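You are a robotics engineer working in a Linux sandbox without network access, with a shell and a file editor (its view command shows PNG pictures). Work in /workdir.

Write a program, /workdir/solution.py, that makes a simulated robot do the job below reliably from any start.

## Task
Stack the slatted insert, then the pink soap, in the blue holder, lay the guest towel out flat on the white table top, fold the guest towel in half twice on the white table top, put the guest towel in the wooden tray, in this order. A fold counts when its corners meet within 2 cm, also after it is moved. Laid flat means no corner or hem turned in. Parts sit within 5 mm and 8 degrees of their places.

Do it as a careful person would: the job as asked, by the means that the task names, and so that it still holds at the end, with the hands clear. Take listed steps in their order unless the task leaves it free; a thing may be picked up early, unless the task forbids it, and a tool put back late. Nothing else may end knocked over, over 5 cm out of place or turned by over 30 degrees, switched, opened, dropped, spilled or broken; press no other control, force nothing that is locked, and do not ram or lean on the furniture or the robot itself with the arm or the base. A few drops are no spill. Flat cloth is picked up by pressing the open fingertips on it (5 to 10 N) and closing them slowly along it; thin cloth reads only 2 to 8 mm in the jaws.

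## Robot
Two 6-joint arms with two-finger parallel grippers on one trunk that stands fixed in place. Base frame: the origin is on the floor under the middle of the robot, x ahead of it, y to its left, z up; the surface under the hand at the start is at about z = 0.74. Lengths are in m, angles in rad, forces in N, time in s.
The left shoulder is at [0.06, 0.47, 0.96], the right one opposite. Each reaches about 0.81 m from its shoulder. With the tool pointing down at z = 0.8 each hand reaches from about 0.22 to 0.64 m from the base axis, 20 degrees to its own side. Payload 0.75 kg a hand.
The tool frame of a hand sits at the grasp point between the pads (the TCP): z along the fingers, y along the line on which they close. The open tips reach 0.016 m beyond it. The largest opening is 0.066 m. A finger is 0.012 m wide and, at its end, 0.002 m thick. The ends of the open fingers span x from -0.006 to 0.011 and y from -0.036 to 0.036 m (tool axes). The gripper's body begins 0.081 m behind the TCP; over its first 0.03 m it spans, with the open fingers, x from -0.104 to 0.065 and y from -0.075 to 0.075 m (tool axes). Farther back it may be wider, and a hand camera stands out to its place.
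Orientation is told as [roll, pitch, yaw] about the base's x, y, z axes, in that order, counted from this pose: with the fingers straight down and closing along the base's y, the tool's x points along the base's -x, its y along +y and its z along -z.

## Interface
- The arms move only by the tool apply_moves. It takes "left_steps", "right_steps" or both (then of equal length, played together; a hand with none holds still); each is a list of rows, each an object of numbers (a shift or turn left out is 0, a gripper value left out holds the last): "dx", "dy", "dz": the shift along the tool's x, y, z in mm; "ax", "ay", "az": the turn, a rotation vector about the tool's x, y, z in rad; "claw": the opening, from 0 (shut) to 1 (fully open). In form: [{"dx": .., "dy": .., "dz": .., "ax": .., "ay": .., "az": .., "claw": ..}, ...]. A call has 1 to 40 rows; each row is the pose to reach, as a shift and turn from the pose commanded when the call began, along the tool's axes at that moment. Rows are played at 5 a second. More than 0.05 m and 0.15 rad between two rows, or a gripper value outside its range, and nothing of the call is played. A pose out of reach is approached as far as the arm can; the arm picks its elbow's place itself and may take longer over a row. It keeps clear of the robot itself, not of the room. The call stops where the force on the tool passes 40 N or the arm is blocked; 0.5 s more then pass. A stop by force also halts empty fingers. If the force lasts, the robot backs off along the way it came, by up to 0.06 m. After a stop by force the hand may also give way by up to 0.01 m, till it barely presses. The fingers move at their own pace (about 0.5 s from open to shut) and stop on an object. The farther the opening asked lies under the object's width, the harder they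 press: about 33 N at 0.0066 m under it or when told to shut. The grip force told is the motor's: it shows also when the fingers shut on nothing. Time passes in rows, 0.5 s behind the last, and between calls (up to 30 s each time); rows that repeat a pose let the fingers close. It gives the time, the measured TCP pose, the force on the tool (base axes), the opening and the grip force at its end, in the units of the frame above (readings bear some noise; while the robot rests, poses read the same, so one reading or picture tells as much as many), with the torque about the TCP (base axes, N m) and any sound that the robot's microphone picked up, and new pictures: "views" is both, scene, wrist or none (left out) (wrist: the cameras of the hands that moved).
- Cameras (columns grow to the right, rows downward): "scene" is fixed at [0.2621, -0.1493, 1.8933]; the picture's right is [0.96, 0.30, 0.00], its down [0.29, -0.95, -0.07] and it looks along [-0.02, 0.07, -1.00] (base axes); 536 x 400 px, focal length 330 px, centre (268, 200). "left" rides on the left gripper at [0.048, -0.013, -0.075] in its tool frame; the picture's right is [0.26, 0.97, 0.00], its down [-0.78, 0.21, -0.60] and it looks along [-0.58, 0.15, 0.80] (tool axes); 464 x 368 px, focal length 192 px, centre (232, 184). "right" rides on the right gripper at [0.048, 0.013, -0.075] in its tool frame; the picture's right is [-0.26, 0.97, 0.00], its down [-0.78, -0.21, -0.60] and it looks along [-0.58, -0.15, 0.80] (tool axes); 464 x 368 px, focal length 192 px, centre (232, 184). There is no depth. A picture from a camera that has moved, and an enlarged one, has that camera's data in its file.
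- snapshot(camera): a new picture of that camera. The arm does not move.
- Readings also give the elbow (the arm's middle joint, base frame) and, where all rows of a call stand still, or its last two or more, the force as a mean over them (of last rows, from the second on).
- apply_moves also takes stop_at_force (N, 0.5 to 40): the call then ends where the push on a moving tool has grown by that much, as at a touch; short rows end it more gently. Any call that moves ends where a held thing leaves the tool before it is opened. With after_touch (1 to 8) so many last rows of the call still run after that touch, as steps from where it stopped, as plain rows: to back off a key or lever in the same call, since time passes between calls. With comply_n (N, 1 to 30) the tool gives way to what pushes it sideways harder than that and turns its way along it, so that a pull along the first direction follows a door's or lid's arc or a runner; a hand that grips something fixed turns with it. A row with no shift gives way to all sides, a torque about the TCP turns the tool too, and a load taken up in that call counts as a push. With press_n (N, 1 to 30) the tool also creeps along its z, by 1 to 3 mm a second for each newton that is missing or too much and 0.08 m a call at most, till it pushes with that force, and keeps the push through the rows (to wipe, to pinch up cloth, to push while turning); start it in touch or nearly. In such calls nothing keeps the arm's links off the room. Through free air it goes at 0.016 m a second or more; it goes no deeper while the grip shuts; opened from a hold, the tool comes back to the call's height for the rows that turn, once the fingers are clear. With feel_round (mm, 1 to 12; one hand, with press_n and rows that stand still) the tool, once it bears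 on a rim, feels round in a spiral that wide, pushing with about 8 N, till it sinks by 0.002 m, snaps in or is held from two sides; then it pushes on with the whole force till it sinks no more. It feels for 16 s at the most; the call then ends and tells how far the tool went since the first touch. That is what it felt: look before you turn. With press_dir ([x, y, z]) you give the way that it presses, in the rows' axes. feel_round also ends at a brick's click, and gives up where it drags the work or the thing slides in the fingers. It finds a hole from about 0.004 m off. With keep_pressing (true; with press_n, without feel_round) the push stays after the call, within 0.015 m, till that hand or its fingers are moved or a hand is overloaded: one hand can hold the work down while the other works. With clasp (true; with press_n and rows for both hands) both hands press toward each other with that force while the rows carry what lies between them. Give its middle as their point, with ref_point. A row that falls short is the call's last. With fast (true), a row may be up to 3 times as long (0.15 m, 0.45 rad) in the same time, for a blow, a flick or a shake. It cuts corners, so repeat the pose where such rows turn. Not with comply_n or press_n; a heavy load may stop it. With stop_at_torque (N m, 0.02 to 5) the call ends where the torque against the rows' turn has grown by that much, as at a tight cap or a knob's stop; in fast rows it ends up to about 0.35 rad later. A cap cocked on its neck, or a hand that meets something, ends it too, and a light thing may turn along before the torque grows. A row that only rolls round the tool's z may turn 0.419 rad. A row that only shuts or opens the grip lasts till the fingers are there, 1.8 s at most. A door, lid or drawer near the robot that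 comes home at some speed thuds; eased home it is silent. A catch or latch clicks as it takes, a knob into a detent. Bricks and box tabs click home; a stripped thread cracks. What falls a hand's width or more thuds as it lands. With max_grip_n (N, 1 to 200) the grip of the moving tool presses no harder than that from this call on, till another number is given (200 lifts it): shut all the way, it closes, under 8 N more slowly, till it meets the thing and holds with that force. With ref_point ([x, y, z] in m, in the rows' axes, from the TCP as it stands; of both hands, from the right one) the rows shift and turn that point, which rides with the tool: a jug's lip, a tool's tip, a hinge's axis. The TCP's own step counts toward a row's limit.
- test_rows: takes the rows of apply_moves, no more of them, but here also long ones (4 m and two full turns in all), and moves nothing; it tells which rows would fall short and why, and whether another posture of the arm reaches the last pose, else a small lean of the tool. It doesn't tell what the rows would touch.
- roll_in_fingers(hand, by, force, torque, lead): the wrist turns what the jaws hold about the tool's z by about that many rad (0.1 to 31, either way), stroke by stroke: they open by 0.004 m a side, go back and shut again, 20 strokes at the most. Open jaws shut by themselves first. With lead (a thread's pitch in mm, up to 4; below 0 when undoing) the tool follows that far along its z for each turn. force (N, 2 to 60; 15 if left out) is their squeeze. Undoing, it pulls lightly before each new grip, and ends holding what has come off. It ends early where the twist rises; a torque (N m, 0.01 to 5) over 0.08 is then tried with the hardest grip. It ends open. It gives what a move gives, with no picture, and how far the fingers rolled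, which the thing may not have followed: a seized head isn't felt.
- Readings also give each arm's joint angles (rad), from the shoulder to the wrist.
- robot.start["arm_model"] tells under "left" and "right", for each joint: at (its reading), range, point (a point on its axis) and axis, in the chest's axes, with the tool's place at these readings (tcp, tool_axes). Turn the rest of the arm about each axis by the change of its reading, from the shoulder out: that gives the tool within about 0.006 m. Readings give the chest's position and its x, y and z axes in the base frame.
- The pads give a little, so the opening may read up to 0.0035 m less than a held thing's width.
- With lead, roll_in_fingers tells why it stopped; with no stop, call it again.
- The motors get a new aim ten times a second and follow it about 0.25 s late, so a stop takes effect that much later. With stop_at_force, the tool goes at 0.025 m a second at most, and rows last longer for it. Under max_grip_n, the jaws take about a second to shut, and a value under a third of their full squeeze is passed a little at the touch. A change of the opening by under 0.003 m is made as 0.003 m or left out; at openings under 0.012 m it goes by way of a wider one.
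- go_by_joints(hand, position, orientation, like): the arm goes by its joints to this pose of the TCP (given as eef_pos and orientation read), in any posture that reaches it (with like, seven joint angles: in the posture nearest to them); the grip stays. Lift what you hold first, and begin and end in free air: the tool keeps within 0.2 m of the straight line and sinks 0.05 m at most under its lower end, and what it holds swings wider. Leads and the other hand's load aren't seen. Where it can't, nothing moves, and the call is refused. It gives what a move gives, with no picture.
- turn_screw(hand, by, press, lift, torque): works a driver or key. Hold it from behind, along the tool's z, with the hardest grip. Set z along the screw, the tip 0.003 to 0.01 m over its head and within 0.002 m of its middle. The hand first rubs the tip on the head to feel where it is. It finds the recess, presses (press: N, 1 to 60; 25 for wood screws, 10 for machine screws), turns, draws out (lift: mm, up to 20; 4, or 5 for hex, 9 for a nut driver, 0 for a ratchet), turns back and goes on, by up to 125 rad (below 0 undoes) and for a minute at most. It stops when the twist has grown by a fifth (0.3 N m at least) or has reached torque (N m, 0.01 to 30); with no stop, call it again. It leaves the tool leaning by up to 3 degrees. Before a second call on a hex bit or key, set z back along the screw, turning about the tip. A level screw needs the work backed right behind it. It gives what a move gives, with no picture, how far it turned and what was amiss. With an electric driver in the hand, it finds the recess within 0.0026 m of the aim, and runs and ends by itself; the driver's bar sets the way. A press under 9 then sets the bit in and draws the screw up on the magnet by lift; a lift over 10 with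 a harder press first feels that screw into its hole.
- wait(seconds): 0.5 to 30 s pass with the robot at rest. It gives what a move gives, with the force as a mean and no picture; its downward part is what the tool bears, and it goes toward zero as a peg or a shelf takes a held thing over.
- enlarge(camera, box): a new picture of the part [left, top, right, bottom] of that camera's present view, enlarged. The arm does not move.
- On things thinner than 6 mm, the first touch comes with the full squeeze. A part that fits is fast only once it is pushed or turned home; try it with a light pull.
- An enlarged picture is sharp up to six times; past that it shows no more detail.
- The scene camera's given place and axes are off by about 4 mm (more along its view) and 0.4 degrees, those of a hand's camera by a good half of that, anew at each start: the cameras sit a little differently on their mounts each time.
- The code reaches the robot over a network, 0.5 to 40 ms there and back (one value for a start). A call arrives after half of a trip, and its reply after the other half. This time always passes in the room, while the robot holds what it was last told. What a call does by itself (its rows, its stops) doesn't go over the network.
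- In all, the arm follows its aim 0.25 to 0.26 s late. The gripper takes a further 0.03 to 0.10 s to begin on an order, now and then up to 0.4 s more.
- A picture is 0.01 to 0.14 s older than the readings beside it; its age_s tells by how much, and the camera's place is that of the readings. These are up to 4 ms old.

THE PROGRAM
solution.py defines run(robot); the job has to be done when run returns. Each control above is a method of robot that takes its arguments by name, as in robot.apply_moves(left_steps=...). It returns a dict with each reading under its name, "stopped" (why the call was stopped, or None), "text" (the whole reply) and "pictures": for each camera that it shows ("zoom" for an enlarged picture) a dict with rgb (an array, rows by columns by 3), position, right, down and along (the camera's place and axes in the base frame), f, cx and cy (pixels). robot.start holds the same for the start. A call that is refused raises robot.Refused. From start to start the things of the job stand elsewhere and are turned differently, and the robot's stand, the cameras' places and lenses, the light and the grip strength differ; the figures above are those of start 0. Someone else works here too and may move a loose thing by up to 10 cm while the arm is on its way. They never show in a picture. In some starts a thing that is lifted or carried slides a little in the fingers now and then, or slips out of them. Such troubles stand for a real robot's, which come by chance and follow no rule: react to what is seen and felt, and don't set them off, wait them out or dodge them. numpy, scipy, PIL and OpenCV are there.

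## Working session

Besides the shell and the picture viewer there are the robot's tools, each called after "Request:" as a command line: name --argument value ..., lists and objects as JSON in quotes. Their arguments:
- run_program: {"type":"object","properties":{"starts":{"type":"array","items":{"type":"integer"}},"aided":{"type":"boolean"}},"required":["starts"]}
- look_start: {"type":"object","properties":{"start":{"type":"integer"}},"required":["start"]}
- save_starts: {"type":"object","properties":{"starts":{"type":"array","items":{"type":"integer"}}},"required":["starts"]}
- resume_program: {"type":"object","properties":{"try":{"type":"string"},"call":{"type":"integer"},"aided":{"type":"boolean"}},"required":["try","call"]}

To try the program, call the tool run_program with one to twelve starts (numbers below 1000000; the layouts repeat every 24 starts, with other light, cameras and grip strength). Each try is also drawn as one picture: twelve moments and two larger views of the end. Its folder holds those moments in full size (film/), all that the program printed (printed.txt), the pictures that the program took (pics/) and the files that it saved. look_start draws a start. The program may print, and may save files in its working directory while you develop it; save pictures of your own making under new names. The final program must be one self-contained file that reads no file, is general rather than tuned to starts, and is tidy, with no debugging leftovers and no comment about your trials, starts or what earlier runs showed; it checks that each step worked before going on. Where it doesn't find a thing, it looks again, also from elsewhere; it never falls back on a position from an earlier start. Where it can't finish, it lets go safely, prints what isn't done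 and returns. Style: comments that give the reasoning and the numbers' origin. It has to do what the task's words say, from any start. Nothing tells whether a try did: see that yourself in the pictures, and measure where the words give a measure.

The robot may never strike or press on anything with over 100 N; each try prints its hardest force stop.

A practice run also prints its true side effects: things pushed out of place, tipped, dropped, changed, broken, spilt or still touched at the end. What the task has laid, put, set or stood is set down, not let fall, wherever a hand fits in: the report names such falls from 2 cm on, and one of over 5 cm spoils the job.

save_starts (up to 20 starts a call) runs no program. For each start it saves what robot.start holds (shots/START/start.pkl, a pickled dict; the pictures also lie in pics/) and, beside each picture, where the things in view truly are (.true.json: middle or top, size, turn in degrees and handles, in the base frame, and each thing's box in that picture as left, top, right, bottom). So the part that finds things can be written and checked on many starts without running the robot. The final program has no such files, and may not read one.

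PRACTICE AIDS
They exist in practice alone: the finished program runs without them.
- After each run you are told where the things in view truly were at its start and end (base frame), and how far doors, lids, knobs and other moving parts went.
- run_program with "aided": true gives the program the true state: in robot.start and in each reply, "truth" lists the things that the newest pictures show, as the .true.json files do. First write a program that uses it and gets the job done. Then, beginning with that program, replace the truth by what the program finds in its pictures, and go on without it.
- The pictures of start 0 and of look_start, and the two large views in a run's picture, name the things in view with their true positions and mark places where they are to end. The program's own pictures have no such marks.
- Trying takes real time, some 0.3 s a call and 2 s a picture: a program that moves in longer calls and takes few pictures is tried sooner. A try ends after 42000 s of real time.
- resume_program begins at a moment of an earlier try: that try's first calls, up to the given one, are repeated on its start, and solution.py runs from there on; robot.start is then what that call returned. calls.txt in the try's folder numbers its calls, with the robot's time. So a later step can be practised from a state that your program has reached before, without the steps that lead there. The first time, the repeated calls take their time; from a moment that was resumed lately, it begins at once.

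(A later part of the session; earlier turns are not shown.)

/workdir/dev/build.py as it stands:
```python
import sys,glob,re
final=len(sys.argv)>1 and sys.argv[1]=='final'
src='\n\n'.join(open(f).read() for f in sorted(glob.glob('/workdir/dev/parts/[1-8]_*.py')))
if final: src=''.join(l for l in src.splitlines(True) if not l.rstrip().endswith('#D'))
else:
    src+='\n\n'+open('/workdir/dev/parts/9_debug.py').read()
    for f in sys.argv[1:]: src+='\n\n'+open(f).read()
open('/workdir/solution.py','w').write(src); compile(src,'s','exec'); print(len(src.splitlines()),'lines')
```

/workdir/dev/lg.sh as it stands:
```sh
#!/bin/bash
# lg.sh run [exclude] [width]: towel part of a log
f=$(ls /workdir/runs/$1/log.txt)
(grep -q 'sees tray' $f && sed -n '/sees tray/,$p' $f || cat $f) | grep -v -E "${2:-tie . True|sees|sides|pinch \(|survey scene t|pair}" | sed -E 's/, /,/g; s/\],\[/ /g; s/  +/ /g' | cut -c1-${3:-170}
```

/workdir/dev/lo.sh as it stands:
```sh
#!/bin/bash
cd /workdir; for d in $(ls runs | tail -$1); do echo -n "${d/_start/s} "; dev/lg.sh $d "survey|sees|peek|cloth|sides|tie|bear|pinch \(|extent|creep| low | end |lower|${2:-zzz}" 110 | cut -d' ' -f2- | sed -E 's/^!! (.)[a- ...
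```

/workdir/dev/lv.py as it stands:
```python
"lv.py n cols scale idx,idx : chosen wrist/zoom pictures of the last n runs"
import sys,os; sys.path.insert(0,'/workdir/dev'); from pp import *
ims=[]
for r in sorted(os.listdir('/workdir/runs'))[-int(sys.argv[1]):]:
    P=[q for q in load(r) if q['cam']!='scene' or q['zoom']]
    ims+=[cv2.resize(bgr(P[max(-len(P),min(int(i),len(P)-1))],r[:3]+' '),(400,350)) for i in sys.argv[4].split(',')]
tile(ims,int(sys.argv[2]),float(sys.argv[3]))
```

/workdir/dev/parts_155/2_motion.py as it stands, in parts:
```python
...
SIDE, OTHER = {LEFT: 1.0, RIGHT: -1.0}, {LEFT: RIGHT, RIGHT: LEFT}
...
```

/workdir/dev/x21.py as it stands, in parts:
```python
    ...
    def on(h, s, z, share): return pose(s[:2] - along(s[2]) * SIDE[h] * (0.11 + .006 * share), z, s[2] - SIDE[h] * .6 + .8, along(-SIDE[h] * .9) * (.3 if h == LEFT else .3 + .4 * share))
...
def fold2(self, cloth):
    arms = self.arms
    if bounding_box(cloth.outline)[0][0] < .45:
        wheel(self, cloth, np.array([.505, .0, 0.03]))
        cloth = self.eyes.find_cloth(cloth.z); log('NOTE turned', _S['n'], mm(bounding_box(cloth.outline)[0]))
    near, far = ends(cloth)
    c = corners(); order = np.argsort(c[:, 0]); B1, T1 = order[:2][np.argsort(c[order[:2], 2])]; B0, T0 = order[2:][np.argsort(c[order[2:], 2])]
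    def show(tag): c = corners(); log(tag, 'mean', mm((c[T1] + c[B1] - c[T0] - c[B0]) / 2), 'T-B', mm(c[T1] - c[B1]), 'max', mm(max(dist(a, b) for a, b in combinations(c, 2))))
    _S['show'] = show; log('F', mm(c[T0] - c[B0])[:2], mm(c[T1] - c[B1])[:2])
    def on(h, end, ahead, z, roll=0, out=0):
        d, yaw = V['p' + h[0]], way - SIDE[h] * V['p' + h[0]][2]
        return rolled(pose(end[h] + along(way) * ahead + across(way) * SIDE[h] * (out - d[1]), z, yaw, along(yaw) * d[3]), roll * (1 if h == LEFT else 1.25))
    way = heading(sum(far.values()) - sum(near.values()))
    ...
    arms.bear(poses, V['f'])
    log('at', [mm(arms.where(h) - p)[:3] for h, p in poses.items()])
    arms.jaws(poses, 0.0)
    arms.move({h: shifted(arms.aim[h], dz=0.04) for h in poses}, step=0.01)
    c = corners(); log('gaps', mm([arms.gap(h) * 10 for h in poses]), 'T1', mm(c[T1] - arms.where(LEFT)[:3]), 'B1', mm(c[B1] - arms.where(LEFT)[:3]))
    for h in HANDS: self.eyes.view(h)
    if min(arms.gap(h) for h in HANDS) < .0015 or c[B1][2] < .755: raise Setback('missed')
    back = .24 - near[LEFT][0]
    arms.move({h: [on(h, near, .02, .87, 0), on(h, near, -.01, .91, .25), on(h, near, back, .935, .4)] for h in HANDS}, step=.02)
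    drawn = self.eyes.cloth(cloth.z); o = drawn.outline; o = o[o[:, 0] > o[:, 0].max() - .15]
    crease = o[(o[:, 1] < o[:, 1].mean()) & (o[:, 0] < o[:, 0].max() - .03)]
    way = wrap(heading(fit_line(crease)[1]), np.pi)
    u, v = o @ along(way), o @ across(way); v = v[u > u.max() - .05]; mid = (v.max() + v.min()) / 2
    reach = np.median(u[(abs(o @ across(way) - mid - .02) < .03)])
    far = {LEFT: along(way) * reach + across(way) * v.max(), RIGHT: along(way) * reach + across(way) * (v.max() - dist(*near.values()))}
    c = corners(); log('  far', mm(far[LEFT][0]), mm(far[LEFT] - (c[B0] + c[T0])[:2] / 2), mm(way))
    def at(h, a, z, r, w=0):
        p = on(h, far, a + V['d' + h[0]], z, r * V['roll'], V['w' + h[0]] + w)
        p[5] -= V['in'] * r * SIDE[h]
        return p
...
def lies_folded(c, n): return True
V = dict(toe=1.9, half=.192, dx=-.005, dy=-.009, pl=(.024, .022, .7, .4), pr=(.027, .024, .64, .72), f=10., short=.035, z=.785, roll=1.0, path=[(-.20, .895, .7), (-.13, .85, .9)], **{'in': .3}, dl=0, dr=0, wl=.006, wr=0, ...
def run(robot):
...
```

Request:
resume_program --try "234_start3" --call 270 --aided true

```text
start 3: the program ran to its end; ended at 424 s after 40 calls; force stops 0; side effects: none; picture: runs/240_start3/film.png
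truly, at the start (base frame, m): soap holder middle [0.629, 0.221, 0.748], turned -28.0 degrees; slatted insert middle [0.513, 0.506, 0.748], turned 166.0 degrees; guest soap middle [0.664, 0.379, 0.753], turned 119.0 degrees; guest towel middle [0.306, 0.349, 0.761], its own corners [[0.305, 0.44, 0.743], [0.262, 0.318, 0.743], [0.317, 0.212, 0.743], [0.381, 0.451, 0.743]], 28% lying open; white table top top [0.57, 0.03, 0.74], turned -90.0 degrees; towel tray top [0.564, -0.248, 0.746], turned -107.0 degrees; wooden tray middle [0.564, -0.248, 0.751], turned -107.0 degrees
truly, at the end (base frame, m): soap holder middle [0.583, 0.459, 0.748], turned -29.0 degrees; slatted insert middle [0.583, 0.46, 0.754], turned 151.0 degrees; guest soap middle [0.582, 0.458, 0.776], turned 151.0 degrees; guest towel middle [0.495, 0.003, 0.746], its own corners [[0.681, 0.082, 0.747], [0.297, 0.073, 0.744], [0.302, 0.055, 0.752], [0.687, 0.077, 0.749]], 50% lying open; white table top top [0.57, 0.03, 0.74], turned -90.0 degrees; towel tray top [0.564, -0.248, 0.746], turned -107.0 degrees
Setback: missed
```

Request:
resume_program --try "155_start5" --call 231 --aided true

```text
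start 5: the program ran to its end; ended at 416 s after 49 calls; force stops 0; side effects: none; picture: runs/241_start5/film.png
truly, at the start (base frame, m): soap holder middle [0.702, 0.304, 0.748], turned 30.0 degrees; slatted insert middle [0.549, 0.301, 0.748], turned -95.0 degrees; guest soap middle [0.593, 0.037, 0.753], turned -121.0 degrees; guest towel middle [0.312, 0.338, 0.758], its own corners [[0.318, 0.448, 0.743], [0.258, 0.33, 0.743], [0.284, 0.201, 0.743], [0.409, 0.437, 0.744]], 38% lying open; white table top top [0.52, -0.02, 0.74], turned -90.0 degrees; towel tray top [0.496, -0.392, 0.746], turned -65.0 degrees; wooden tray middle [0.496, -0.392, 0.751], turned -65.0 degrees
truly, at the end (base frame, m): soap holder middle [0.594, 0.507, 0.748], turned 31.0 degrees; slatted insert middle [0.593, 0.509, 0.754], turned -149.0 degrees; guest soap middle [0.594, 0.505, 0.776], turned -149.0 degrees; guest towel middle [0.363, 0.005, 0.753], its own corners [[0.42, 0.057, 0.754], [0.503, 0.046, 0.746], [0.502, 0.037, 0.743], [0.408, 0.069, 0.765]], 31% lying open; white table top top [0.52, -0.02, 0.74], turned -90.0 degrees; towel tray top [0.496, -0.392, 0.746], turned -65.0 degrees
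```

```bash
cd /workdir; dev/lo.sh 3 'wheeled|FOLD1'; python3 dev/lv.py 3 6 0.6 -9,-8,-6,-5,-4,-1
```

```text
239s1 VAR ;NOTE turned 242 [508,5,76];F [0,7] [21,23];at [[-3,1,6 0,1,15]];gaps [39,69] T1 [-4,4,3] B1 [3,-1,-7];far 503 [-2,7] 104;held mean [-36,-20,38] T-B [5,6,7] max 47;off [[-3,-7,2,-21,175 -1,4,5,11,68]];Q mean [2,-17,19] T-B [12,18,-13] max 27;box [200,146];
240s3 VAR ;NOTE turned 289 [504,5,6];F [-2,20] [10,-1];at [[-2,0,6 1,2,8]];gaps [56,0] T1 [-8,3,-3] B1 [-22,21,4];SETBACK missed;Q mean [-385,-16,0] T-B [5,-18,8] max 390;box [390,143];
241s5 VAR ;NOTE turned 250 [515,2,59];F [-1,9] [7,1];at [[-2,3,3 -1,1,8]];gaps [24,64] T1 [-2,0,15] B1 [-9,5,-4];far 435 [-63,19] -214;held mean [-103,16,39] T-B [29,-19,-8] max 121;off [[-4,-5,1,-14,-1 0,2,0,13,7]];Q mean [-89,22,15] T-B [12,-12,-11] max 99;box [237,153];
```

View /workdir/m1.png

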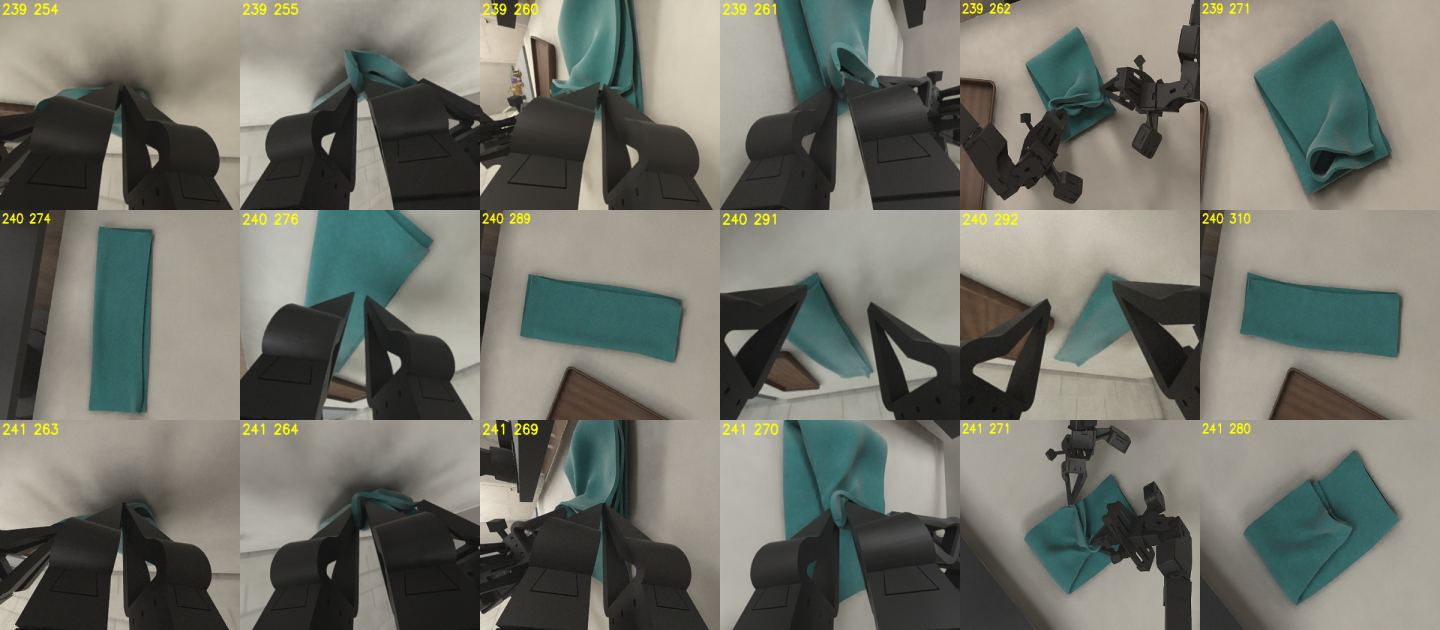

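```bash
cd /workdir; python3 - <<'E'
s=open('dev/x21.py').read()
s=s.replace("roll * (1 if h == LEFT else 1.25))","roll if h == LEFT else roll - .16)")
s=s.replace("on(h, near, -.01, .91, .25), on(h, near, back, .935, .4)","on(h, near, back, .915, .1)")
s=s.replace("pl=(.024, .022, .7, .4), pr=(.027, .024, .64, .72)","pl=(.023, .02, .7, .4), pr=(.028, .018, 1.4, .68)").replace("roll=1.0","roll=.85").replace("short=.035,","short=.042,").replace("(-.20, .895, .7), (-.13, .85, .9)","(-.21, .895, .5), (-.13, .85, .85)").replace("wl=.006, wr=0","wl=.009, wr=-.002")
s=s.replace("p[5] -= V['in'] * r * SIDE[h]","p[5] -= V['in'] * r * (1 if h == LEFT else -.3)").replace("np.array([.505, .0, 0.03])","np.array([.48, .0, 0.0])")
open('dev/x21.py','w').write(s)
E
python3 dev/build.py dev/x21.py
```

```text
1548 lines
```

Request:
resume_program --try "236_start1" --call 223 --aided true

```text
start 1: the program ran to its end; ended at 366 s after 48 calls; force stops 0; side effects: none; picture: runs/242_start1/film.png
truly, at the start (base frame, m): soap holder middle [0.607, 0.377, 0.748], turned -10.0 degrees; slatted insert middle [0.487, 0.048, 0.748], turned 59.0 degrees; guest soap middle [0.547, 0.273, 0.753], turned -18.0 degrees; guest towel middle [0.348, 0.312, 0.758], its own corners [[0.358, 0.41, 0.743], [0.3, 0.293, 0.743], [0.268, 0.207, 0.756], [0.443, 0.414, 0.743]], 34% lying open; white table top top [0.57, 0.03, 0.74], turned -90.0 degrees; towel tray top [0.477, -0.329, 0.746], turned -116.0 degrees; wooden tray middle [0.477, -0.329, 0.751], turned -116.0 degrees
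truly, at the end (base frame, m): soap holder middle [0.609, 0.385, 0.748], turned -10.0 degrees; slatted insert middle [0.607, 0.384, 0.754], turned -10.0 degrees; guest soap middle [0.608, 0.386, 0.776], turned -11.0 degrees; guest towel middle [0.432, 0.005, 0.752], its own corners [[0.533, 0.056, 0.77], [0.522, 0.066, 0.743], [0.528, 0.065, 0.75], [0.536, 0.067, 0.755]], 27% lying open; white table top top [0.57, 0.03, 0.74], turned -90.0 degrees; towel tray top [0.474, -0.333, 0.746], turned -114.0 degrees
```

Request:
resume_program --try "234_start3" --call 270 --aided true

```text
start 3: the program ran to its end; ended at 427 s after 44 calls; force stops 0; side effects: none; picture: runs/243_start3/film.png
truly, at the start (base frame, m): soap holder middle [0.629, 0.221, 0.748], turned -28.0 degrees; slatted insert middle [0.513, 0.506, 0.748], turned 166.0 degrees; guest soap middle [0.664, 0.379, 0.753], turned 119.0 degrees; guest towel middle [0.306, 0.349, 0.761], its own corners [[0.305, 0.44, 0.743], [0.262, 0.318, 0.743], [0.317, 0.212, 0.743], [0.381, 0.451, 0.743]], 28% lying open; white table top top [0.57, 0.03, 0.74], turned -90.0 degrees; towel tray top [0.564, -0.248, 0.746], turned -107.0 degrees; wooden tray middle [0.564, -0.248, 0.751], turned -107.0 degrees
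truly, at the end (base frame, m): soap holder middle [0.583, 0.459, 0.748], turned -29.0 degrees; slatted insert middle [0.583, 0.46, 0.754], turned 151.0 degrees; guest soap middle [0.582, 0.458, 0.776], turned 151.0 degrees; guest towel middle [0.471, 0.006, 0.746], its own corners [[0.667, 0.067, 0.748], [0.277, 0.087, 0.743], [0.282, 0.079, 0.75], [0.672, 0.06, 0.749]], 51% lying open; white table top top [0.57, 0.03, 0.74], turned -90.0 degrees; towel tray top [0.564, -0.248, 0.746], turned -107.0 degrees
Setback: missed
```

Request:
resume_program --try "155_start5" --call 231 --aided true

```text
start 5: the program ran to its end; ended at 411 s after 49 calls; force stops 0; side effects: none; picture: runs/244_start5/film.png
truly, at the start (base frame, m): soap holder middle [0.702, 0.304, 0.748], turned 30.0 degrees; slatted insert middle [0.549, 0.301, 0.748], turned -95.0 degrees; guest soap middle [0.593, 0.037, 0.753], turned -121.0 degrees; guest towel middle [0.312, 0.338, 0.758], its own corners [[0.318, 0.448, 0.743], [0.258, 0.33, 0.743], [0.284, 0.201, 0.743], [0.409, 0.437, 0.744]], 38% lying open; white table top top [0.52, -0.02, 0.74], turned -90.0 degrees; towel tray top [0.496, -0.392, 0.746], turned -65.0 degrees; wooden tray middle [0.496, -0.392, 0.751], turned -65.0 degrees
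truly, at the end (base frame, m): soap holder middle [0.594, 0.507, 0.748], turned 31.0 degrees; slatted insert middle [0.593, 0.509, 0.754], turned -149.0 degrees; guest soap middle [0.594, 0.505, 0.776], turned -149.0 degrees; guest towel middle [0.424, -0.004, 0.752], its own corners [[0.526, 0.053, 0.761], [0.523, 0.061, 0.746], [0.522, 0.052, 0.743], [0.509, 0.054, 0.769]], 26% lying open; white table top top [0.52, -0.02, 0.74], turned -90.0 degrees; towel tray top [0.496, -0.392, 0.746], turned -65.0 degrees
```

```bash
cd /workdir; dev/lo.sh 3 'wheeled|FOLD1'; python3 dev/lv.py 3 6 0.6 -9,-8,-7,-6,-4,-1
```

```text
242s1 VAR ;NOTE turned 242 [482,4,27];F [0,7] [22,21];at [[-3,1,6 1,0,17]];gaps [53,114] T1 [-6,7,0] B1 [-14,11,1];far 519 [-3,7] -11;held mean [-48,1,42] T-B [5,-6,-6] max 51;off [[-1,-5,3,-16,71 -2,3,2,5,3]];Q mean [9,-4,16] T-B [3,11,-15] max 15;box [204,142];
243s3 VAR ;NOTE turned 289 [479,5,-30];F [0,20] [10,-2];!r posture;at [[-6,15,6 2,-8,14]];gaps [44,0] T1 [-10,5,4] B1 [-18,14,-6];SETBACK missed;reanchor [-6,1,-17,0,21,-24];Q mean [-390,19,-2] T-B [5,-8,7] max 396;box [393,139];
244s5 VAR ;NOTE turned 250 [490,1,13];F [0,9] [7,1];at [[-3,3,3 1,0,10]];gaps [29,60] T1 [-10,6,11] B1 [-12,9,-3];far 524 [2,5] -10;held mean [-50,-3,47] T-B [10,1,7] max 56;off [[-4,-7,1,-17,70 -3,3,-1,8,-5]];Q mean [-5,-3,21] T-B [17,-1,-8] max 17;box [207,144];
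```

View /workdir/m1.png

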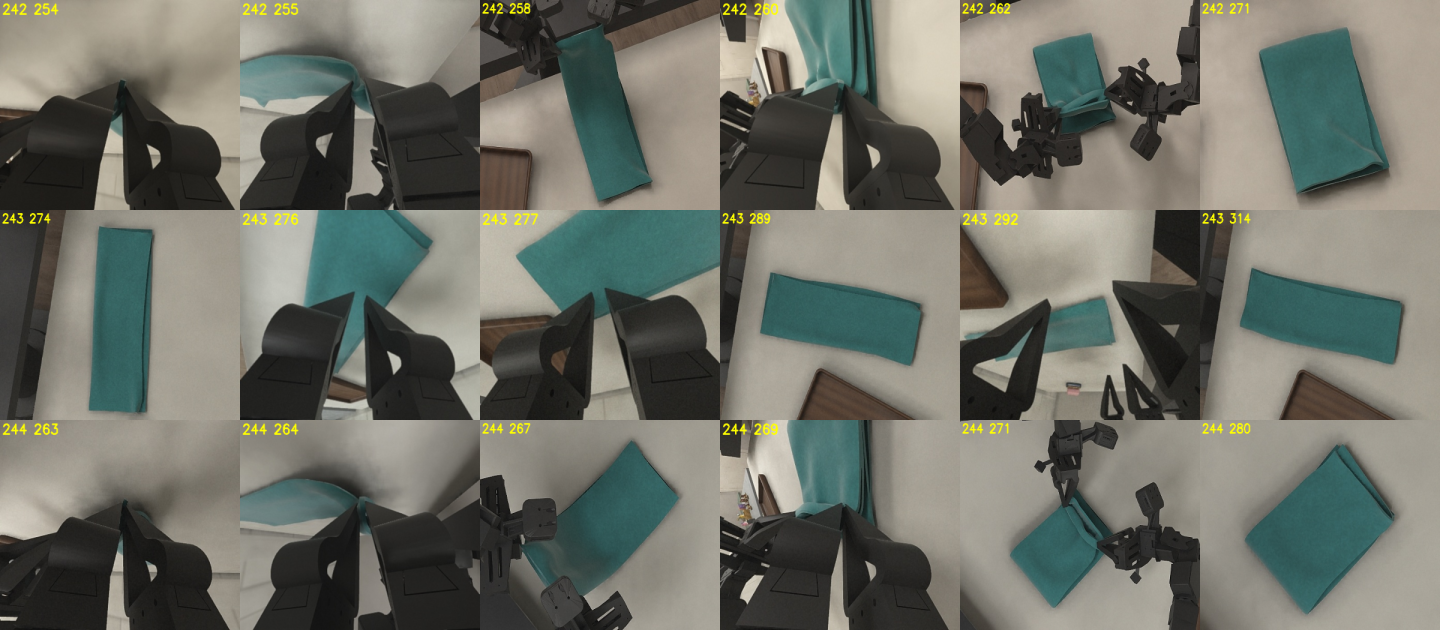

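```bash
cd /workdir; for r in 234_start3 235_start7 236_start1 243_start3; do grep -E "FOLD1|lower" runs/$r/log.txt | cut -c1-150; done; cat dev/parts/4_stack.py
```

```text
258/362   lower [[453, 312], [457, -76]] [[455, -78, 749], [454, 315, 747], [338, 318, 903], [334, -75, 895]]
261/364   lower [[441, 311], [464, -77]] [[460, -82, 749], [443, 314, 747], [408, 303, 803], [407, -92, 796]]
270/375   FOLD1 right [-19, -5, 0] left [0, -9, 6]
284/418   lower [[434, 187], [429, -208]] [[427, -200, 746], [431, 199, 746], [330, 198, 905], [333, -198, 913]]
287/421   lower [[416, 177], [439, -218]] [[436, -209, 746], [413, 188, 746], [380, 175, 806], [379, -219, 813]]
296/431   FOLD1 right [-10, -9, 2] left [13, -21, 2]
211/295   lower [[429, 244], [402, -147]] [[428, 241, 743], [404, -156, 743], [336, -153, 916], [339, 248, 903]]
214/299   lower [[408, 233], [406, -161]] [[411, 230, 743], [408, -166, 743], [357, -170, 816], [385, 227, 804]]
223/309   FOLD1 right [5, -3, 27] left [21, -22, 0]
274/376   FOLD1 right [19, 5, 0] left [0, -9, 6]
# ------------------------------------------------------------------ holder, insert and soap

OVER_RIM = TABLE_Z + SHAPES['holder'].height + 0.002  # fingertips that open any lower wedge in the holder and lift it


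def mismatch(a, b):
    """Distance and angle between two spots of things that look the same when turned end for end."""
    return dist(a, b), abs(wrap(a[2] - b[2], np.pi))


def grasp_pose(thing, spot, floor):
    """Upright, closing across the short side. The holder is as wide as the open jaws, so it is taken by its wall."""
    wall = 0.031 if thing == 'holder' else 0.0
    z = floor + (0.006 if thing == 'soap' else 0.008)
    return pose(spot[:2] + across(spot[2]) * wall, z if floor == TABLE_Z else max(z, OVER_RIM), spot[2])


def astray(shift, turn):
    """The cost of a holder that stands so far from home: 1 for about half of the 5 cm or 30 degrees allowed."""
    return (shift / 0.025) ** 2 + (wrap(turn, np.pi) / 0.2) ** 2


def plan_push(holder, home, left_edge, spare=0.0):
    """The best straight push towards home: its cost, and the hand's first and last pose. The open fingers cage the
    trailing corner, one on each of its sides; that guides the slippery holder as long as both of them push."""
    offsets, share = np.linspace(-0.04, 0.04, 9), np.array([0, 1])
    dx, dy, turn, lean = (g.reshape(-1, 1) for g in np.meshgrid(offsets, offsets, np.linspace(-0.4, 0.4, 9), [0.3, 0.5, 0.7]))
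    shift = np.array([home[0] + dx - holder[0], home[1] + dy - holder[1]])
    way, length = np.arctan2(shift[1], shift[0]), np.hypot(*shift)
    slants = wrap(way - holder[2], np.pi) - turn * share  # of the way against the holder's length
    side = np.sign(slants[:, :1])
    margins = np.clip(np.minimum(side * slants, np.pi / 2 - side * slants), 1e-3, None)  # till one finger pushes alone
    # With the fingers so turned and 27 mm behind the holder's middle, their joint force runs through that middle.
    yaws, leans = way - slants + side * 1.05 - 0.16 * slants, 0.3 + (lean - 0.3) * share  # leaning, they stay off the soap
    fingers = holder[:2, None, None] + shift * share - along(yaws) * 0.027
    wrists = fingers - along(yaws) * ((WRIST_TO_TCP + TIP) * np.sin(leans) + 0.02 * (1 - share))
    wall = left_edge + 0.075  # the wall is 14 cm beyond the table, and the wrist 5 cm thick
    barred = (np.hypot(*wrists - SHOULDER[LEFT][:2, None, None]) > STRETCH + 0.012 - spare) | (wrists[1] > wall - spare)
    costs = astray(np.hypot(dx, dy), holder[2] + turn - home[2]) + lean + 0.2 * length / margins ** 2
    costs = np.where(barred | (abs(turn) > 2 * length), np.inf, costs).mean(1)
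    k = np.argmin(costs)
    unwound = yaws[k] - yaws[k, 0] + easy_yaw(LEFT, holder, yaws[k, 0])
    return costs[k], *(pose(xy, TABLE_Z + 0.008, yaw, along(yaw) * by) for xy, yaw, by in zip(fingers[:, k].T, unwound, leans[k]))


class Stack:
    """Builds the stack with the left hand, which must stand upright to seat a part. Where the holder is too far
    for that, or in the towel's way, it is borrowed: set down elsewhere while empty, and pushed home afterwards."""

    def __init__(self, arms, eyes, towel):
        self.arms, self.eyes, self.towel = arms, eyes, towel
        self.home, self.borrowed = None, False  # where the holder stood when a hand first touched it
        self.grid = eyes.grid[::2, ::2].reshape(-1, 2)

    @staticmethod
    def beyond(xy):
        """How far a place lies outside the reach of the upright left hand, with 15 mm to spare for its bias."""
        return np.linalg.norm(xy[..., :2] - SHOULDER[LEFT][:2], axis=-1) - (STRETCH - 0.015)

    def crowding(self, thing, spot, starts, ends):
        """By how much a thing would come too near to others on each of some straight ways."""
        radius = np.hypot(*SHAPES[thing][:2]) / 2
        clutter = self.eyes.clutter()
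        clutter = clutter[np.linalg.norm(clutter - spot[:2], axis=1) > radius + 0.02]  # its top is seen displaced
        return np.array([max(radius + 0.015 - off_segment(clutter, a, b).min(), 0) for a, b in zip(starts, ends)])

    def free_spot(self, thing, spot, clear_of):
        """The nearest free place in reach and clear of another spot; for a thing that must slide there, the way must be free too."""
        places = self.grid[(self.beyond(self.grid) < -0.015) & (np.linalg.norm(self.grid - clear_of[:2], axis=1) > 0.12)]
        cost = np.linalg.norm(places - spot[:2], axis=1) + 20 * self.crowding(thing, spot, places, places)
        if self.beyond(spot) > 0.01:
            cost += 5 * self.crowding(thing, spot, [spot[:2]] * len(places), places)
        return np.r_[places[np.argmin(cost)], spot[2]]

    def berth(self, holder):
        """The spot to stack at: in reach, free, out of the towel's way, and so turned that one push takes the holder home."""
        places = self.grid[(self.beyond(self.grid) < 0) & (self.grid[:, 1] < self.eyes.left_edge - 0.07)]
        spots = [np.r_[p, self.home[2] + turn] for p in places[places[:, 0] > 0.54] for turn in np.linspace(-0.36, 0.36, 5)]
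        spots = np.array([s for s in spots if not self.towel.needs(s)])
        costs = [plan_push(s, self.home, self.eyes.left_edge, spare=0.015)[0] + 5 * dist(s, self.home) for s in spots]
        return spots[np.argmin(costs + 50 * self.crowding('holder', holder, spots[:, :2], spots[:, :2]))]

    def slide(self, thing, spot, goal, top):
        """Draws a thing over the table with two fingertips on its top, which a leaning hand can do from afar."""
        arms, hand = self.arms, min(HANDS, key=lambda h: max(dist(SHOULDER[h], spot), dist(SHOULDER[h], goal)))
        yaw = azimuth(hand, spot)
        start, end = (within_reach(hand, pose(s, top, yaw, along(yaw) * 0.2)) for s in (spot, goal))
        log('slide', thing, hand, start, end)  #D
        self.eyes.hover(hand, start, thing, spot)
        self.borrowed |= thing == 'holder'
        arms.move({hand: [shifted(start, dz=0.035), shifted(start, dz=0.012)]}, step=0.006, gap=0.025)
        arms.bear([hand], 2.0)
        arms.move({hand: at_height(end, arms.aim[hand][2])}, step=0.008, force=2.0)
        arms.move({hand: shifted(arms.aim[hand], dz=0.03)}, step=0.01)

    def carry(self, thing, spots, goal, seat=None):
        """Lifts a thing just clear of the others, so that a slip is no fall, and sets it down at a spot or in its seat."""
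        arms, spot = self.arms, spots[thing].copy()
        floor = floor_under(thing, spot, spots)
        spot[2] = azimuth(LEFT, spot) + np.pi / 2 + wrap(spot[2] - azimuth(LEFT, spot) - np.pi / 2, np.pi)  # near wall
        turn = wrap(goal[2] - spot[2], np.pi)
        grasp, place = grasp_pose(thing, spot, floor), grasp_pose(thing, np.r_[goal[:2], spot[2] + turn], TABLE_Z)
        grasp[3] = easy_yaw(LEFT, (spot + goal) / 2, spot[2] + turn / 2, np.pi) - turn / 2
        place[3] = grasp[3] + turn
        log('carry', thing, spot, goal)  #D
        from_afar = seat and dist(spot, goal) > 0.04
        if from_afar:  # what is held will hide most of the holder, so the hand is tied to it while still empty
            self.eyes.hover(LEFT, place, 'holder', goal)
        bias_at_holder = arms.bias[LEFT]
        self.eyes.hover(LEFT, grasp, thing, spot, floor)
        self.borrowed |= thing == 'holder'
        arms.move({LEFT: shifted(grasp, dz=0.028)}, step=0.01, gap=0.025 if thing == 'holder' else OPEN)
        arms.settle(LEFT)
        arms.move({LEFT: grasp}, step=0.005)
        arms.settle(LEFT)
        arms.jaws([LEFT], 0.0)
        width, taken_at = arms.gap(LEFT), arms.where(LEFT)[2]
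        log('  gap', width, 'z', mm(taken_at - floor), arms.reply['left_contact_force'])  #D
        if abs(width - (0.005 if thing == 'holder' else SHAPES[thing].width)) > 0.004:
            raise Setback(f'the jaws did not close on the {thing}')
        place[2] = taken_at - floor + (seat or TABLE_Z)
        heap = self.eyes.whole['scene'].sample(self.eyes.whole['scene'].mask('towel'), np.linspace(spot[:2], goal[:2]))
        height = taken_at - floor + TABLE_Z + (0.09 if np.nansum(heap) > 2 else 0.05 if thing == 'holder' else 0.04)
        arms.move({LEFT: at_height(grasp, height)}, step=0.01)
        if from_afar:
            arms.bias[LEFT] = bias_at_holder
            aside = across(place[3]) * np.copysign(0.085, across(place[3]) @ (SHOULDER[LEFT][:2] - goal[:2]))
            arms.move({LEFT: at_height(shifted(place, *aside + along(place[3]) * 0.015), height)}, step=0.02)
            footprint = goal[:2] + 0.8 * (shell('holder', goal, 0)[:, :2] - goal[:2])
            log('  bare', self.eyes.view(LEFT).bare(footprint).mean())  #D
            if self.eyes.view(LEFT).bare(footprint).mean() > 0.15:
                raise Setback('the holder is not where it was')
        arms.move({LEFT: at_height(place, height)}, step=0.02)
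        arms.move({LEFT: shifted(place, dz=0.014)}, step=0.005)
        arms.settle(LEFT)
        if seat:  # the part may have slid in the fingers
            hand = arms.where(LEFT)
            held, score = self.eyes.view(LEFT).fit(thing, hand[[0, 1, 3]], seat + hand[2] - place[2])
            log('  held', held is not None and mm(np.r_[held[:2] - hand[:2], wrap(held[2] - hand[3], np.pi)]), round(score, 2))  #D
            if score > 0.55 and dist(held, hand) < 0.025:
                place = shifted(place, *hand[:2] - held[:2])
                arms.move({LEFT: shifted(place, dz=0.012)}, step=0.005)
                arms.settle(LEFT)
        arms.move({LEFT: at_height(place, max(place[2], OVER_RIM if seat else 0))}, step=0.004)
        log('  down', mm(arms.where(LEFT) - place), arms.gap(LEFT), arms.reply['left_contact_force'])  #D
        arms.jaws([LEFT], width + 0.014)
        for _ in range(3):
            if arms.gap(LEFT) < width + 0.011:  # the tips have met the holder's walls after all: let go a little higher
                log('  WEDGED', arms.gap(LEFT))  #D
                arms.jaws([LEFT], 0.0)
                arms.move({LEFT: shifted(arms.aim[LEFT], dz=0.003)})
                arms.jaws([LEFT], width + 0.014)
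        arms.move({LEFT: shifted(arms.aim[LEFT], dz=0.04)}, step=0.008)

    def seat(self, part, play=0.003):
        """Takes the next step towards seating a part. True once it is seen to sit."""
        spots = self.eyes.find(['holder', part])
        holder = self.towel.stack = spots['holder']
        offset, angle = mismatch(spots[part], holder)
        if offset < play and angle < play * 30:  # the task's 5 mm and 8 degrees, less what a picture may be off
            return True
        thing, goal, site = part, holder, holder
        if offset > 0.04 and (self.beyond(holder) > 0.01 or self.towel.needs(holder, slack=0.01)):
            self.home = self.home if self.borrowed else holder
            site = self.berth(holder)
            thing, goal = 'holder', site
            for other in {part, 'soap'} & set(spots):
                if dist(spots[other], site) < 0.095:
                    thing, goal = other, self.free_spot(other, spots[other], site)
        if thing == 'holder' and part == 'soap':  # the insert in it leaves no room for a finger, but takes it along
            self.slide(thing, holder, goal, SEAT['soap'])
        elif self.beyond(spots[thing]) > (0.02 if offset < 0.04 else 0.01):
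            top = SEAT['insert'] if thing == 'holder' else TABLE_Z + SHAPES[thing].height
            self.slide(thing, spots[thing], self.free_spot(thing, spots[thing], site), top)
        elif goal is not holder:
            self.carry(thing, spots, goal)
        else:  # the insert has some play, and the soap is to sit in the middle of both
            under = spots.get('insert', holder) if part == 'soap' else holder
            self.carry(part, spots, np.r_[holder[:2] + np.clip(under[:2] - holder[:2], -0.003, 0.003) / 2, holder[2]], SEAT[part])
        return False

    def bring_home(self):
        """Pushes a borrowed holder back. True once it is seen well inside the 5 cm and 30 degrees that are allowed."""
        if not self.borrowed:
            return True
        arms, spots = self.arms, self.eyes.find(['holder'])
        holder = spots['holder']
        offset, angle = mismatch(holder, self.home)
        if offset < 0.04 and angle < 0.42:
            return True
        cost, start, end = plan_push(holder, self.home, self.eyes.left_edge)
        if cost > astray(offset, angle) + 1:
            raise Setback('no push would bring the holder nearer to where it stood')
        log('push', holder, self.home, cost, start, end)  #D

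        def behind(p, back, up):
            return shifted(p, *along(p[3]) * -back, up)

        top = next(thing for thing in ('soap', 'insert', 'holder') if thing in spots and dist(spots[thing], holder) < 0.04)
        self.eyes.hover(LEFT, pose(holder, 0, start[3]), top, spots[top], SEAT.get(top, TABLE_Z), height=0.085)
        arms.move({LEFT: [behind(start, 0.05, 0.08), behind(start, 0.033, 0.017)]}, step=0.015)
        arms.settle(LEFT)
        arms.move({LEFT: [behind(start, 0.023, 0), start, end, behind(end, 0.023, 0), behind(end, 0.043, 0.05)]}, step=0.006)
        return False
```

```bash
cd /workdir; sed -n '/^class Eyes/,$p' dev/parts/3_vision.py | grep -v '#D$'
```

```text
class Eyes:
    """Finds things for the map, and ties the hands to it."""

    def __init__(self, arms):
        self.arms, self.robot, self.white, self.whole = arms, arms.robot, {}, {}
        arms.park()
        view = self.view()
        xs, ys = np.arange(0.1, 0.85, 0.01), np.arange(-0.4, 0.9, 0.01)
        self.grid = np.dstack(np.meshgrid(xs, ys, indexing='ij'))
        # The table stands square to the robot. Floor and wall are darker than its top by 0.35 or more.
        light = view.sample(view.light, self.grid)
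        self.near_edge = xs[np.argmax(np.mean(light[:, ys < 0.4] > -0.45, axis=1) > 0.3)]
        drop = np.median(np.nan_to_num(light[xs > 0.3, :-2] - light[xs > 0.3, 2:]), axis=0) * (ys[2:] > 0.3)
        self.left_edge = ys[np.argmax(drop)] if drop.max() > 0.15 else ys[-1]

    def view(self, camera='scene', centre=None, half=0.0):
        """A new picture; with a centre, an enlarged one of the table that far round it."""
        if centre is None:
            picture = self.robot.snapshot(camera=camera)['pictures'][camera]
        else:
            whole = self.whole[camera]
            middle, size = whole.pixel(np.r_[centre[:2], TABLE_Z + 0.015]), np.array(whole.light.shape[::-1])
            reach = max(half / whole.grain(centre), 30)  # six times is as sharp as it gets
            box = np.r_[np.clip(middle - reach, 0, size - 30), np.clip(middle + reach, 30, size)]
            picture = self.robot.enlarge(camera=camera, box=[int(b) for b in box])['pictures']['zoom']
        view = View(picture, self.white.get(camera))
        self.white[camera] = view.white
        if camera in HANDS:
            view = view.carried(self.arms.reading(camera), self.arms.true_frame(camera, self.arms.bias[camera]))
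        if centre is None:
            self.whole[camera] = view
        return view

    def outlooks(self):
        """Cameras to look with: the scene's with the arms out of the way in two manners, then the hands' from high up."""
        for place in ((0.06, 0.25), (0.27, 0.47)):
            self.arms.park(place=place)
            yield 'scene'
        for hand, y in ((LEFT, 0.42), (LEFT, 0.15), (RIGHT, -0.1), (RIGHT, -0.4)):
            self.arms.park()
            self.arms.move({hand: pose([0.36, y], 1.05, 0)})
            yield hand

    def survey(self, camera, things):
        """The spots of those things that a camera shows, each taken from an enlarged picture."""
        whole, places, best = self.view(camera), [], {}
        for thing in things:
            for contour in whole.contours(thing):
                spot, length, _ = bounding_box(whole.ground(contour, TABLE_Z + 0.015))
                on_table = self.near_edge < spot[0] < 0.9 and -0.7 < spot[1] < self.left_edge
                if on_table and 0.4 < length / SHAPES[thing].length < 1.7 and all(dist(spot, p) > 0.02 for p in places):
                    places.append(spot)
                    close = self.view(camera, spot, SHAPES[thing].length / 2 + 0.05)
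                    for name in things:  # from the bottom of the stack up, so that each one's floor is known
                        seen, score = close.fit(name, spot, floor_under(name, spot, {n: b[0] for n, b in best.items()}))
                        if score > best.get(name, (None, 0.4))[1]:
                            best[name] = seen, score
        return {name: spot for name, (spot, _) in best.items()}

    def find(self, needed, things=('holder', 'insert', 'soap')):
        spots = {}
        for camera in self.outlooks():
            spots = {**self.survey(camera, things), **spots}
            if all(name in spots for name in needed):
                return spots
        raise Setback('cannot find the ' + ' and the '.join(name for name in needed if name not in spots))

    def clutter(self):
        """Points that the last scene picture does not show as bare table."""
        return self.grid[~self.whole['scene'].bare(self.grid) | (self.grid[..., 1] > self.left_edge)]

    def cloth(self, z, camera='scene'):
        """The towel as a camera shows it, taking its edge to lie at that height; None if it is not in view."""
        view = self.view(camera)
        for enlarged in (False, True):
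            patches = [(c, view.ground(c, z)) for c in view.contours('towel')]
            patches = [(c, o) for c, o in patches if 0.1 < o[:, 0].mean() < 0.9 and abs(o[:, 1].mean()) < 0.7]
            if not patches:
                return None
            contour, outline = max(patches, key=lambda patch: area(patch[1]))
            if not enlarged:
                middle = bounding_box(outline)[0]
                view = self.view(camera, middle, abs(contour - view.pixel(np.r_[middle[:2], z])).max() * view.grain(middle) + 0.025)
        outline = resampled(outline if cv2.contourArea(outline.astype(np.float32), True) > 0 else outline[::-1], 0.002)
        return Cloth(view, outline, view.sample(view.hidden.astype(float), outline, z) == 0, z)

    def find_cloth(self, z):
        for camera in self.outlooks():
            cloth = self.cloth(z, camera)
            if cloth and cloth.own.mean() > 0.6 and area(cloth.outline) > 0.01:
                return cloth
        raise Setback('cannot find the towel')

    def tie(self, hand, view, misfit, noise):
        """Corrects an arm's bias till its camera sees an outline where the map has it (a Kalman step).
        Where no likely bias makes the two agree, it leaves the bias alone and gives False."""
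        arms, bias = self.arms, self.arms.bias[hand]
        old = arms.true_frame(hand, bias)

        def rest(change):
            return misfit(view.carried(old, arms.true_frame(hand, bias + change)))

        change, doubt = solve(rest, arms.doubt[hand] + np.diag(BIAS_DRIFT ** 2), noise)
        agreed = np.median(abs(rest(change))) < 2 * noise and dist(arms.true_frame(hand, bias + change)[0], old[0]) < 0.025
        if agreed:
            arms.bias[hand], arms.doubt[hand] = bias + change, doubt
        return agreed

    def tie_to_thing(self, hand, thing, spot, floor=TABLE_Z):
        view = self.view(hand)
        seen, score = view.fit(thing, spot, floor)
        # Cameras and readings together err by up to 2.5 cm and 0.2 rad; more than that is the thing's own move.
        if score < 0.15 or dist(seen, spot) > 0.03 or abs(wrap(seen[2] - spot[2], np.pi)) > 0.3:
            raise Setback(f'the {thing} is not where it was')
        points, edge = shell(thing, spot, floor), view.edge(thing, seen)
        self.tie(hand, view, lambda v: v.misfit(points, edge), 0.0005 + view.grain(spot) / 2)

    def hover(self, hand, p, thing, spot, floor=TABLE_Z, height=0.065):
        """Comes in over a pose, higher than the crumpled towel, and ties the open hand to the thing under it."""
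        aim, over = self.arms.aim[hand], at_height(shifted(p, *-p[4:] * 0.05), floor + height)
        self.arms.move({hand: [at_height(aim, max(aim[2], 0.86)), at_height(over, max(over[2], 0.86)), over]}, gap=OPEN)
        self.tie_to_thing(hand, thing, spot, floor)

    def tie_to_cloth(self, hand, cloth, xy):
        """Goes by the towel's edge within 9 cm of the place that is to be touched."""
        view, outline = self.view(hand), cloth.outline
        tree, sides = cKDTree(outline), np.roll(outline, -2, 0) - np.roll(outline, 2, 0)
        sides /= np.maximum(np.linalg.norm(sides, axis=1, keepdims=True), 1e-9)
        edge = np.vstack(view.contours('towel') + [np.zeros((0, 2))])[::3]
        seen = view.ground(edge, cloth.z)
        edge = edge[view.own(edge) & (np.linalg.norm(seen - xy[:2], axis=1) < 0.09) & cloth.own[tree.query(seen)[1]]]

        def misfit(v):
            points = v.ground(edge, cloth.z)
            nearest = tree.query(points)[1]
            return cross(points - outline[nearest], sides[nearest])

        agreed = len(edge) > 20 and self.tie(hand, view, misfit, 0.0015)
        if not agreed and not view.sample(view.mask('towel'), xy[None, :2], cloth.z) > 0:
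            raise Setback('the towel is not where it was')
```

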